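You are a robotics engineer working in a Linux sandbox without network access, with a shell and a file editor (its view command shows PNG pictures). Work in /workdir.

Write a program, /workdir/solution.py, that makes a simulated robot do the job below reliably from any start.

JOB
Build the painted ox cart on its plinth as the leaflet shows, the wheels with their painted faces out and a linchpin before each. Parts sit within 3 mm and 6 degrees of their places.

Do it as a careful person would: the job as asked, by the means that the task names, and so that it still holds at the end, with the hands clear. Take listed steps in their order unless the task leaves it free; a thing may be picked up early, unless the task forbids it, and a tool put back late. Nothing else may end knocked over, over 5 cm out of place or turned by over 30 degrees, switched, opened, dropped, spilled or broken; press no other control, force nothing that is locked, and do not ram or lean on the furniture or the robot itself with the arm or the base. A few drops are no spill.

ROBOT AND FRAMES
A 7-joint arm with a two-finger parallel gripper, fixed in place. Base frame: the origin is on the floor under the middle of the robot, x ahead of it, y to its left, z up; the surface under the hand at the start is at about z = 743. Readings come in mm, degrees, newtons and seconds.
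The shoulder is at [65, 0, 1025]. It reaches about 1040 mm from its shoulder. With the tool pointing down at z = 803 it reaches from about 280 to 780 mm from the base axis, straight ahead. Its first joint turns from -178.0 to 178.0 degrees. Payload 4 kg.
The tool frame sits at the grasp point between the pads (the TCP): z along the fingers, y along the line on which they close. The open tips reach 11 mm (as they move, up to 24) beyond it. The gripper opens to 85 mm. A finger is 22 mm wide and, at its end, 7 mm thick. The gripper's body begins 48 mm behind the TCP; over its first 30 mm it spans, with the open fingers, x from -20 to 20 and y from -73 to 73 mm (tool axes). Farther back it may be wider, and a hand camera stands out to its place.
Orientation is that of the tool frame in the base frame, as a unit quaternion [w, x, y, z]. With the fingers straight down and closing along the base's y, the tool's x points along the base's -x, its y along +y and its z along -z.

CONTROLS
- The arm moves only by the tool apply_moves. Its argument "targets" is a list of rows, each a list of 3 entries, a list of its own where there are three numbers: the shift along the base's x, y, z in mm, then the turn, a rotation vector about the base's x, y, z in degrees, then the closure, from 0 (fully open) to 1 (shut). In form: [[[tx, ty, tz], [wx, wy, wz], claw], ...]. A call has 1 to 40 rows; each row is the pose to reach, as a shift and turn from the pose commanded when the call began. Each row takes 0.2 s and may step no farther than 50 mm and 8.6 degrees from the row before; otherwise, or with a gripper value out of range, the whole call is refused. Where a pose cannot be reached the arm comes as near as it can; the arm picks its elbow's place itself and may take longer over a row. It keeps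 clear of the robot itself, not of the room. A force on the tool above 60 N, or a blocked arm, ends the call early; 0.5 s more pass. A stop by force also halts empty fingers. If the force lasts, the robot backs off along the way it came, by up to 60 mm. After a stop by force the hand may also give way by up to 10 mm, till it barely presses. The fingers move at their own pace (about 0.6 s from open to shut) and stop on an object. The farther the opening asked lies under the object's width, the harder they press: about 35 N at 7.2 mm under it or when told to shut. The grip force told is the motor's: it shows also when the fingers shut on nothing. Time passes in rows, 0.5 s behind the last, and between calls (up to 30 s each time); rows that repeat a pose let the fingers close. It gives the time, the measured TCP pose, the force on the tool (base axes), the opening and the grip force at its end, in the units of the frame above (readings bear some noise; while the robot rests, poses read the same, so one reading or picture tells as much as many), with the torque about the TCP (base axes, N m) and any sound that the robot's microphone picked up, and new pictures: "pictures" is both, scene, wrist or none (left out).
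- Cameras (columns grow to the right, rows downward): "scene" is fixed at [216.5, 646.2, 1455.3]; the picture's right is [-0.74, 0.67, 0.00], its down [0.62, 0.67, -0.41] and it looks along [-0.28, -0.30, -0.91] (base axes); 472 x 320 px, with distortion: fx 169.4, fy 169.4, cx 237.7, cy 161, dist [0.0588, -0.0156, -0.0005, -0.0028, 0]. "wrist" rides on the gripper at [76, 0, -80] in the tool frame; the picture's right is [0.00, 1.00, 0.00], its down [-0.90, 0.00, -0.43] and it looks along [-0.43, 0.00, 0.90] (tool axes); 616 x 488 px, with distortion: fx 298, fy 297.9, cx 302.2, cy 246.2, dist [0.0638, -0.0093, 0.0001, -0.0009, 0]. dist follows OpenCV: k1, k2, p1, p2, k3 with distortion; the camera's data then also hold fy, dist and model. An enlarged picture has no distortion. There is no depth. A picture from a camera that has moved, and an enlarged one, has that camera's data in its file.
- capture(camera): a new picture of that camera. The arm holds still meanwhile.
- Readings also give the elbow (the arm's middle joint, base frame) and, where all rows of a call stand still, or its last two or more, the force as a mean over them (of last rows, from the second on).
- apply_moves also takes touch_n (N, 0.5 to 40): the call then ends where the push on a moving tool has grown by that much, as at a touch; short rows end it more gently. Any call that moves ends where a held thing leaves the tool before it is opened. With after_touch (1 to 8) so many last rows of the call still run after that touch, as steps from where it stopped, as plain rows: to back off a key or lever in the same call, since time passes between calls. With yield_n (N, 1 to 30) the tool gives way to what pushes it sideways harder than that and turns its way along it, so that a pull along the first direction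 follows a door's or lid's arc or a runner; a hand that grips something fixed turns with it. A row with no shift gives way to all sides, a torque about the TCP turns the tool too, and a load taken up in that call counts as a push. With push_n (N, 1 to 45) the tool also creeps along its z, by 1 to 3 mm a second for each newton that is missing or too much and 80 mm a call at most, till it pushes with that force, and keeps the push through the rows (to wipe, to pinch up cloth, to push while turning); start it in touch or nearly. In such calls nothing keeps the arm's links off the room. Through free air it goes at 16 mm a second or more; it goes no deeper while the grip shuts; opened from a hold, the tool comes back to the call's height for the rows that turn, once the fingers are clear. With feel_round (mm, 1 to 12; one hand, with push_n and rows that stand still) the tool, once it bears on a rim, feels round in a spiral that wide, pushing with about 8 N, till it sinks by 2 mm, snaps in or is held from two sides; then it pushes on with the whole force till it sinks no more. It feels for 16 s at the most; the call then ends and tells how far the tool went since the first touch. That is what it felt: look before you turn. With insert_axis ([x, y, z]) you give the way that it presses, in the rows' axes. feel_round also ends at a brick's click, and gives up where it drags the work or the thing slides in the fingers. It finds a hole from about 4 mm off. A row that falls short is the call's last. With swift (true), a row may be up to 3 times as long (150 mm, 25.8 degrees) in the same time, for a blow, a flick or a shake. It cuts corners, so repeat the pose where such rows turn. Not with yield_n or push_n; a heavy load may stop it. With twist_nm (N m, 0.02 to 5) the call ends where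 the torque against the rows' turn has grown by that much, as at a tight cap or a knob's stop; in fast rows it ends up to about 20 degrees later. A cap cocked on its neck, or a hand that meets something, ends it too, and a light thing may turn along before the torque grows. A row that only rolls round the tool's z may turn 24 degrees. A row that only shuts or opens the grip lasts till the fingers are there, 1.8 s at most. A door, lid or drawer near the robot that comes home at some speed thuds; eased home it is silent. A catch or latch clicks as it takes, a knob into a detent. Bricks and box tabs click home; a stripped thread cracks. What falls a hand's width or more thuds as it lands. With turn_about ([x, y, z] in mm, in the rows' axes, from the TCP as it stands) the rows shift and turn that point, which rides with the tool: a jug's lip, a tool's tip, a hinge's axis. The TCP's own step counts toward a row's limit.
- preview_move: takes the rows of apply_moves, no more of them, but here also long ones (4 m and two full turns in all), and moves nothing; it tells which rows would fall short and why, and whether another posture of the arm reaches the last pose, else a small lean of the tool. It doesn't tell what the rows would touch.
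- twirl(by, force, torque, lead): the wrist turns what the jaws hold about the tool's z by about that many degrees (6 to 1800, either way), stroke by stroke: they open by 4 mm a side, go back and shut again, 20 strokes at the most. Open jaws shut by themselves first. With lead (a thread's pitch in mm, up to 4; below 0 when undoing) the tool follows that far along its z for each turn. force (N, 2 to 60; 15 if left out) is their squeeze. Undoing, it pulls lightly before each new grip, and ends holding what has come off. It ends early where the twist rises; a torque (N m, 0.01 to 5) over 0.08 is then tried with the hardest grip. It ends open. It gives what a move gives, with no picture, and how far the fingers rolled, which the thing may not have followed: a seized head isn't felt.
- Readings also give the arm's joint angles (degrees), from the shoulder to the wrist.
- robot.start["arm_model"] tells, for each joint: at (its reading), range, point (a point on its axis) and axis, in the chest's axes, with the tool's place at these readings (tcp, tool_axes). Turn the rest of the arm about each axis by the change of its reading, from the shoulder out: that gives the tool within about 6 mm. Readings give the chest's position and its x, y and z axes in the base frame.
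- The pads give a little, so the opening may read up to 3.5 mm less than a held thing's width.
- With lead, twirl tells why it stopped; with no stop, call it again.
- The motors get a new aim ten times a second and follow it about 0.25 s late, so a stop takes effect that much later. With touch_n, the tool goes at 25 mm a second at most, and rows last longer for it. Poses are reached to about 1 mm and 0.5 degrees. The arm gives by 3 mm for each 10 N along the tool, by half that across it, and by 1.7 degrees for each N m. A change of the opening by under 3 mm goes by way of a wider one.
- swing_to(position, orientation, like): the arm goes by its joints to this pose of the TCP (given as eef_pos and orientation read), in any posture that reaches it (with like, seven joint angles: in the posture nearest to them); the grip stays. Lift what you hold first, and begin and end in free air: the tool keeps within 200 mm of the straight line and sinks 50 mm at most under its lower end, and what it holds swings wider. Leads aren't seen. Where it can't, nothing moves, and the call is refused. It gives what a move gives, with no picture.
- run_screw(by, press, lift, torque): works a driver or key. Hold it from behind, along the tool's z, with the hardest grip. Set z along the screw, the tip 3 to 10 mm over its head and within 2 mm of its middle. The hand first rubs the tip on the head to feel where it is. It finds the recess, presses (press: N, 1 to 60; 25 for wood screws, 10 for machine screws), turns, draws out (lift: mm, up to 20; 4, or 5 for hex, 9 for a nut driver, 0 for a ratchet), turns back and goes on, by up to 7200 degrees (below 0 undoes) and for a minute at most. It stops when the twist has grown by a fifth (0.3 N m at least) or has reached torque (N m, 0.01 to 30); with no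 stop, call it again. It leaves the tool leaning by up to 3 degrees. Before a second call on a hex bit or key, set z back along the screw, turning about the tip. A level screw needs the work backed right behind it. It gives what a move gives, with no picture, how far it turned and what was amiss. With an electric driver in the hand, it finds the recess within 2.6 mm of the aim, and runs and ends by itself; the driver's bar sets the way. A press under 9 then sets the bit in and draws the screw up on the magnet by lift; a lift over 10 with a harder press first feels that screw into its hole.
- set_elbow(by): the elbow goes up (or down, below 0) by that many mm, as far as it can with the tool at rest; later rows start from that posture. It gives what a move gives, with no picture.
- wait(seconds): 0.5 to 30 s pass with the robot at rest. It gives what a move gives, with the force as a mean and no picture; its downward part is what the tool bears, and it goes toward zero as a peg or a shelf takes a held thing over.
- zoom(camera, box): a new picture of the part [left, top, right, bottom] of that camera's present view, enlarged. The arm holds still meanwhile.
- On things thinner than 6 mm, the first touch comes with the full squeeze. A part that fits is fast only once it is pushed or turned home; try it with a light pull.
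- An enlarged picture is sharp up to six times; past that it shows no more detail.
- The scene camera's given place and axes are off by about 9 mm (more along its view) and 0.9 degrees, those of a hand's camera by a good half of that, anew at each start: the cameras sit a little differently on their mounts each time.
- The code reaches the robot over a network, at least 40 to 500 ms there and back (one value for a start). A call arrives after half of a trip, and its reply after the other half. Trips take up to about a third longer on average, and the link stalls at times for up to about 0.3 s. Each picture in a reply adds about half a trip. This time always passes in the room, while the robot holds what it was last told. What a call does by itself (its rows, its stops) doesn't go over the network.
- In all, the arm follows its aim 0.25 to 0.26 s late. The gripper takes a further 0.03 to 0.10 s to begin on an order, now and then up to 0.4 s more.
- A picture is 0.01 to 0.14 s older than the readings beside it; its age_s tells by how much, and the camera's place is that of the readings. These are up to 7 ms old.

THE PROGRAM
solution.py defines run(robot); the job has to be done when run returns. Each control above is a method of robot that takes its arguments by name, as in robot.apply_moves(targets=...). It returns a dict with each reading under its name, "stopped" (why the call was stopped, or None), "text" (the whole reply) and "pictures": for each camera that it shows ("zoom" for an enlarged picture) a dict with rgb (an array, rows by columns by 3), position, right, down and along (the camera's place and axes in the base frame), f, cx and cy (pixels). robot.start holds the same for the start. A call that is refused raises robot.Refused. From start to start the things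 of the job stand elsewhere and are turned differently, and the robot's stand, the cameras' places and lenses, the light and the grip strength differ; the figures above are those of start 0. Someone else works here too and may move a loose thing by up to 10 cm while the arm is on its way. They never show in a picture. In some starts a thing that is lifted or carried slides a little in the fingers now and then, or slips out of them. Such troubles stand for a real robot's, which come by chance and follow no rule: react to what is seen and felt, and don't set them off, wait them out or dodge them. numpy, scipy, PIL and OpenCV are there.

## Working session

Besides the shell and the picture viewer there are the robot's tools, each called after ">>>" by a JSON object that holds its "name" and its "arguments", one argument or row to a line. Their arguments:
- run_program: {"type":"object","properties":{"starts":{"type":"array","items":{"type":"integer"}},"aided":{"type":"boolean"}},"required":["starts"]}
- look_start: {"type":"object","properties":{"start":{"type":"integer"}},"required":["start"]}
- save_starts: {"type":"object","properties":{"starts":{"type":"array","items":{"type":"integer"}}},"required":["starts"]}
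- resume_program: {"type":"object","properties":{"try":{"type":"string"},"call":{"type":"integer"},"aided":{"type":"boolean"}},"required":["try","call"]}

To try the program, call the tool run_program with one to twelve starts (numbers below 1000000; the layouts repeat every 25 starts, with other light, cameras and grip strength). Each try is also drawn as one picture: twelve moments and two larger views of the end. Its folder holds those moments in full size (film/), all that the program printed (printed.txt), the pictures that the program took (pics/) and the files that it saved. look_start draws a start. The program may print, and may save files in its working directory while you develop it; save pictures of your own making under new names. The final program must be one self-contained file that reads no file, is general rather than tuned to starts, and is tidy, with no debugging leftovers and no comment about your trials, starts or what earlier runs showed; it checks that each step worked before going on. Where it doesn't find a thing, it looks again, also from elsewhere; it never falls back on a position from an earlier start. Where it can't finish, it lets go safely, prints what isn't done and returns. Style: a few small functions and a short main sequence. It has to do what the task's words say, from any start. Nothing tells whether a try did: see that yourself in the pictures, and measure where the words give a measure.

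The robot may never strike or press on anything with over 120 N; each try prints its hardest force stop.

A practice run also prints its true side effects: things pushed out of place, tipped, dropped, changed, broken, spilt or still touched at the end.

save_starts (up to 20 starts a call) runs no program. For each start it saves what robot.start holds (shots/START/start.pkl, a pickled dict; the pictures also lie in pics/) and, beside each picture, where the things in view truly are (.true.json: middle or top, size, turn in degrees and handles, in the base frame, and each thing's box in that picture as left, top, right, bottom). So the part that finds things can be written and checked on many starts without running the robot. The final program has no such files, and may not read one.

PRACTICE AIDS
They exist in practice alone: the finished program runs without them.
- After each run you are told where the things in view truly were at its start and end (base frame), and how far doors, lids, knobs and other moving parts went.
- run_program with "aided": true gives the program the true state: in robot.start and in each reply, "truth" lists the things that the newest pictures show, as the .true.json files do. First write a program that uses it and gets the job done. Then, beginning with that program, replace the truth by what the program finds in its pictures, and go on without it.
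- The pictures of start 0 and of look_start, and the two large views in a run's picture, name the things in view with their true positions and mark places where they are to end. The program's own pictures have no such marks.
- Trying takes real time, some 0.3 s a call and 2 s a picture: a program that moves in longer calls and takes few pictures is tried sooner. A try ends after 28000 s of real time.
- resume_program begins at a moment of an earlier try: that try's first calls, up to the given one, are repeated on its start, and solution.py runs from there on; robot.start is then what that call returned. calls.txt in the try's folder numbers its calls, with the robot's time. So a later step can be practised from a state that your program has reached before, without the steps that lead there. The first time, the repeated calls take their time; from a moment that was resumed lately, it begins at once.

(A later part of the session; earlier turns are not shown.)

```bash
cd /workdir && for s in 3 8 17; do echo == $s; grep -n "plinth\|0.0) \|1.0) " runs/023_start$s/log.txt | head -0; awk '/mount/{m++} m>=2' runs/023_start$s/log.txt | grep -v search | grep -B3 -A6 "apply ([0-9][0-9], \[[-0-9.]*, [-0-9.]*, -\?0.0\], 1.0)  \[[0-9. -]* 8[0-9][0-9]\.[0-9] " | cut -c1-230 | head -24; done; sed -n 1,200p src/35_search.py | grep -n "def " ; grep -n "def faces_right" -A22 src/35_search.py
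```

```text
== 3
 872.6 c400    . apply (11, [0.0, 0.0, -30.1], 0.62) {'touch_n': 4.0} [407.8 304.7 865.6 | -179.8 0.1 48.0] e [ 0.6 -0.3  0.7] w32.0 F [-0.9, 0.3, -0.8] 
 875.1 c401    . apply (9, [0.0, 0.0, -25.0], 0.62) {'touch_n': 4.0} [406.8 305.0 840.3 | -179.8 0.1 48.0] e [-0.4  0.   0.4] w32.0 F [0.0, -0.9, 0.4] 
 876.4 c402    . apply (2, [0.0, 0.0, 0.0], 1.0)  [406.1 305.4 840.2 | -180.0 0.1 48.0] e [-1.1  0.4  0.3] w15.9 F [-3.0, 1.9, 0.5] 
 881.3 c403    . apply (21, [-57.7, -55.5, 0.0], 1.0)  [353.7 252.5 840.6 | 179.9 -0.7 47.6] e [4.1 3.  0.7] w15.9 F [4.4, 4.9, 0.0] 
 883.1 c404    . apply (2, [0.0, 0.0, 0.0], 0.62)  [353.7 252.5 840.6 | 179.9 -0.7 47.6] e [0. 0. 0.] w31.7 F [-0.2, 0.7, 0.7] 
 885.2 c405    . apply (7, [0.0, 0.0, 25.0], 0.62) {'touch_n': 8} [349.2 249.6 865.2 | 179.8 -0.3 48.2] e [-4.5 -2.9 -0.4] w31.7 F [0.3, 0.0, 0.7] 
 887.1 c406    . apply (6, [0.0, 0.0, 117.7], 0.62)  [349.6 249.3 983.7 | -179.9 -0.0 48.2] e [ 0.4 -0.3  0.8] w31.7 F [0.6, 0.1, 0.3] 
 887.1 c407   look 109 
 887.1 c407      fit [109] plinth 14 q 1.00 n 264 [ 6.88  2.71  0.    0.    0.   -0.55]
 887.1 c407 plan short board 0.00 [225.6 649.8 809.8 | 180.0 0.0 -47.2] lean 0.00 5 21 [0.0 0.0 0.0 | 0.0 0.0 -0.0] 0
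--
1006.0 c466    . apply (11, [0.0, 0.0, -30.1], 0.62) {'touch_n': 4.0} [356.0 253.3 865.1 | 180.0 0.0 47.6] e [0.3 0.3 0.2] w32.1 F [0.5, 0.0, -0.7] 
1008.5 c467    . apply (9, [0.0, 0.0, -25.0], 0.62) {'touch_n': 4.0} [355.7 253.0 839.7 | 180.0 0.0 47.6] e [-0.  -0.  -0.2] w32.1 F [-1.8, 0.4, -0.1] 
1009.8 c468    . apply (2, [0.0, 0.0, 0.0], 1.0)  [355.2 253.5 839.9 | -179.9 -0.0 47.6] e [-0.5  0.5  0. ] w15.8 F [-1.7, 1.0, 1.4] 
1014.7 c469    . apply (21, [57.7, 55.5, 0.0], 1.0)  [410.1 303.5 838.1 | -179.9 1.0 47.6] e [-3.3 -5.  -1.8] w15.8 F [-6.4, -6.9, 1.3] 
1016.4 c470    . apply (2, [0.0, 0.0, 0.0], 0.62)  [410.2 303.4 838.2 | -179.9 1.0 47.6] e [ 0.1 -0.1  0.1] w31.5 F [0.3, 0.7, 0.1] 
1018.5 c471    . apply (7, [0.0, 0.0, 25.0], 0.62) {'touch_n': 8} [413.6 308.5 865.4 | -179.8 0.2 47.5] e [3.5 5.  2.3] w31.5 F [-0.4, -0.1, -0.4] 
1020.5 c472    . apply (6, [0.0, 0.0, 117.4], 0.62)  [413.5 308.3 983.5 | -179.9 -0.0 47.6] e [-0.1 -0.2  0.7] w31.5 F [-0.2, 0.4, 0.2] 
1020.5 c473   look 124 
1020.5 c473      fit [124] plinth 16 q 0.75 n 270 [ 0.94 -0.96  0.    0.    0.    0.2 ]
1020.5 c473 plan yoke 10.70 [466.1 727.5 772.3 | -174.8 39.9 -63.8] lean 40.17 16 32 [0.0 -1.0 0.0 | -4.0 0.0 -0.0] 32
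== 8
 133.5 c40     . apply (11, [0.0, -0.0, -30.1], 0.62) {'touch_n': 4.0} [461.4 339.3 864.3 | -179.8 0.2 45.0] e [ 0.4  1.4 -0.6] w31.5 F [0.0, -0.4, 0.3] 
 136.1 c41     . apply (9, [0.0, 0.0, -25.0], 0.62) {'touch_n': 4.0} [460.7 338.0 839.8 | -179.8 0.2 45.0] e [-0.3  0.1 -0.1] w31.5 F [0.1, 0.2, -0.8] 
 137.5 c42     . apply (2, [0.0, 0.0, 0.0], 1.0)  [461.5 337.3 840.6 | -179.9 0.1 45.0] e [ 0.5 -0.6  0.7] w15.9 F [1.5, -2.0, -0.3] 
 140.4 c43     . apply (11, [-29.9, -26.6, 0.0], 1.0)  [431.9 313.6 840.2 | -179.9 -0.3 45.0] e [0.8 2.3 0.3] w15.9 F [3.5, 3.4, 0.4] 
 142.3 c44     . apply (2, [0.0, 0.0, 0.0], 0.62)  [431.9 313.7 840.2 | -179.9 -0.3 45.0] e [0.8 2.4 0.3] w31.5 F [-1.3, 0.7, -0.6] 
 144.4 c45     . apply (7, [0.0, 0.0, 25.0], 0.62) {'touch_n': 8} [431.9 310.7 864.4 | -179.9 -0.4 45.0] e [ 0.8 -0.6 -0.5] w31.5 F [-0.1, 0.5, -0.6] 
 145.8 c46     . apply (3, [0.0, 0.0, 55.1], 0.62)  [432.6 310.3 919.1 | 180.0 0.3 45.0] e [ 1.5 -1.  -0.9] w31.5 F [1.3, -1.0, -0.6] 
 145.8 c47    look 15 
 145.8 c47       fit [15] plinth 1 q 0.96 n 220 [ 1.62  3.06  0.    0.    0.   -0.32]
 145.8 c47  plan axle 0.09 [694.5 262.9 773.8 | 180.0 0.0 25.1] lean 0.00 20 36 [0.0 -0.0 0.0 | 0.0 0.0 -0.0] 0
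--
 874.4 c403    . apply (11, [0.0, 0.0, -30.1], 0.62) {'touch_n': 4.0} [432.3 314.7 865.2 | 179.9 0.0 45.0] e [ 0.4 -0.3  0.3] w32.0 F [0.6, -0.2, -1.1] 
 877.0 c404    . apply (9, [0.0, 0.0, -25.0], 0.62) {'touch_n': 4.0} [432.5 314.7 840.1 | 179.9 0.0 45.0] e [ 0.6 -0.3  0.2] w32.0 F [0.6, 0.5, -0.7] 
 878.4 c405    . apply (2, [0.0, 0.0, 0.0], 1.0)  [432.7 314.2 840.1 | 179.7 -0.0 45.0] e [ 0.8 -0.8  0.2] w16.0 F [-0.5, -0.6, -0.5] 
 884.8 c406    . apply (28, [-81.8, -73.6, 0.0], 1.0)  [353.0 244.2 840.5 | 180.0 -0.6 44.9] e [2.9 2.8 0.6] w16.0 F [5.1, 3.9, -0.1] 
 886.6 c407    . apply (2, [0.0, 0.0, 0.0], 0.62)  [353.0 244.2 840.5 | 180.0 -0.6 44.9] e [2.9 2.8 0.6] w31.6 F [-0.4, -0.1, -0.1] 
 888.8 c408    . apply (7, [0.0, 0.0, 25.0], 0.62) {'touch_n': 8} [349.5 239.9 864.9 | 179.9 0.1 44.9] e [-0.6 -1.5 -0. ] w31.6 F [-0.6, 0.0, -0.6] 
 890.9 c409    . apply (6, [0.0, 0.0, 117.9], 0.62)  [351.5 241.0 983.8 | 179.9 0.1 44.9] e [ 1.4 -0.4  1. ] w31.6 F [0.3, -0.1, -0.4] 
 890.9 c410   look 105 
 890.9 c410      fit [105] plinth 14 q 0.75 n 283 [-0.25 -0.06  0.    0.    0.   -0.27]
 890.9 c410 plan short board 0.00 [302.2 561.4 809.9 | 180.0 0.0 -33.4] lean 0.00 5 21 [0.0 0.0 0.0 | 0.0 0.0 -0.0] 0
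--
1012.0 c465    . apply (11, [0.0, 0.0, -30.1], 0.62) {'touch_n': 4.0} [356.5 248.6 864.5 | 180.0 0.0 44.7] e [ 0.7  0.4 -0.4] w32.2 F [0.3, 0.7, -0.2] 
1014.6 c466    . apply (9, [0.0, 0.0, -25.0], 0.62) {'touch_n': 4.0} [355.9 249.7 840.3 | 180.0 0.0 44.7] e [0.1 1.5 0.4] w32.2 F [-0.4, -0.3, -0.1] 
== 17
 846.9 c376    . apply (11, [0.0, -0.0, -30.1], 0.62) {'touch_n': 4.0} [447.6 217.6 864.7 | 179.9 0.0 47.6] e [-0.8  0.5 -0.3] w32.0 F [-0.3, -0.3, 0.6] 
 849.5 c377    . apply (9, [0.0, 0.0, -25.0], 0.62) {'touch_n': 4.0} [448.2 217.2 839.8 | 179.9 0.0 47.6] e [-0.2  0.1 -0.2] w32.0 F [0.1, -0.1, -0.3] 
 850.9 c378    . apply (2, [0.0, 0.0, 0.0], 1.0)  [448.3 217.3 839.6 | 179.9 0.0 47.5] e [-0.1  0.2 -0.4] w16.2 F [-0.8, 0.0, 0.2] 
 853.9 c379    . apply (11, [-32.3, -23.6, 0.0], 1.0)  [420.1 195.5 839.6 | 179.8 -0.5 47.3] e [ 4.   2.  -0.4] w16.2 F [5.8, 5.1, -1.6] 
 855.7 c380    . apply (2, [0.0, 0.0, 0.0], 0.62)  [419.9 195.3 839.7 | 179.8 -0.5 47.0] e [ 3.8  1.8 -0.3] w31.5 F [-0.1, 0.4, 0.5] 
 857.9 c381    . apply (7, [0.0, 0.0, 25.0], 0.62) {'touch_n': 8} [416.4 193.3 865.6 | 180.0 -0.1 47.5] e [ 0.3 -0.2  0.6] w31.5 F [-0.1, 0.1, -0.4] 
 859.9 c382    . apply (6, [0.0, 0.0, 117.9], 0.62)  [416.4 193.4 983.5 | 180.0 -0.1 47.6] e [ 0.3 -0.1  0.6] w31.5 F [-0.4, 0.5, 0.3] 
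 859.9 c383   look 98 
 859.9 c383      fit [98] plinth 14 q 0.98 n 278 [ 5.01  1.43  0.    0.    0.   -0.6 ]
 859.9 c383 plan short board 0.72 [291.4 526.4 809.7 | 180.0 10.0 -35.5] lean 10.00 5 21 [0.0 -0.0 0.0 | 0.0 0.0 0.0] 0
--
 999.8 c442    . apply (11, [0.0, -0.0, -30.1], 0.62) {'touch_n': 4.0} [419.6 195.3 864.7 | -179.9 -0.0 46.9] e [-0.9 -0.1 -0.3] w32.1 F [0.2, 0.2, 0.1] 
1002.4 c443    . apply (9, [0.0, 0.0, -25.0], 0.62) {'touch_n': 4.0} [421.1 195.2 840.9 | -179.9 -0.2 46.9] e [ 0.6 -0.2  0.9] w32.1 F [0.1, 0.5, -0.4] 
1004.0 c444    . apply (2, [0.0, 0.0, 0.0], 1.0)  [420.7 195.6 840.9 | -179.9 -0.2 46.9] e [0.2 0.2 0.9] w15.9 F [-1.7, 2.0, -0.3] 
1007.2 c445    . apply (12, [34.0, 33.5, 0.0], 1.0)  [450.5 222.8 839.8 | -179.8 1.0 46.9] e [-4.  -6.1 -0.2] w15.9 F [-9.5, -7.3, 4.7] 
1009.0 c446    . apply (2, [0.0, 0.0, 0.0], 0.62)  [450.5 222.8 839.8 | -179.8 1.0 46.9] e [0. 0. 0.] w31.3 F [-0.2, -0.8, 0.1] 
1011.2 c447    . apply (7, [0.0, 0.0, 25.0], 0.62) {'touch_n': 8} [454.9 228.6 865.7 | 179.8 0.1 46.9] e [4.4 5.8 0.9] w31.3 F [-0.4, 0.3, 0.4] 
1013.2 c448    . apply (6, [0.0, 0.0, 117.4], 0.62)  [453.5 229.3 982.4 | 179.8 0.1 46.9] e [-1.4  0.7 -0.7] w31.3 F [1.1, 0.0, -0.6] 
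1013.2 c449   look 113 
1013.2 c449      fit [113] plinth 16 q 0.73 n 281 [ 0.78 -0.84  0.    0.    0.    0.01]
1013.2 c449 plan yoke 1.32 [527.6 541.4 774.8 | -180.0 10.0 -148.8] lean 10.00 16 32 [0.0 0.0 0.0 | 0.0 0.0 0.0] 0
1:def resemblance(tints, paint):
8:def spread_out(points, count):
17:def top_view(things):
35:def expectation(view, things):
51:    def __init__(self, views, centre, half, table, known):
59:    def add_level(self, height, paints):
77:    def scores(self, spots, yaws):
91:    def matches(self, things, others):
104:def search(kit, overview, others):
117:def faces_right(wheel, views, scene):
117:def faces_right(wheel, views, scene):
118-    """Tells whether the pictures show the wheel's painted face, which is less orange, where its pose has it."""
119-    ring, vote = rod([(0, 24), (0, 33), (0, 42)], pose(ry=90)), 0.0
120-    for view, side in itertools.product(views, (-1, 1)):
121-        points, eye = put(wheel.pose, ring + [6 + 6.2 * side, 0, 0]), view.pose[:3, 3]
122-        facing, pixels = side * unit(eye - points) @ wheel.pose[:3, 0], view.project(points)
123-        depth, _ = cast([*scene, *view.riders], eye, unit(points - eye))
124-        seen = view.shows(pixels) & (facing > 0.15) & (depth > length(points - eye) - 2)
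125-        vote += side * (0.2 - tint(view.colours(pixels[None])[0])[seen, 0]).sum()
126-    return vote >= 0
127-
128-
```

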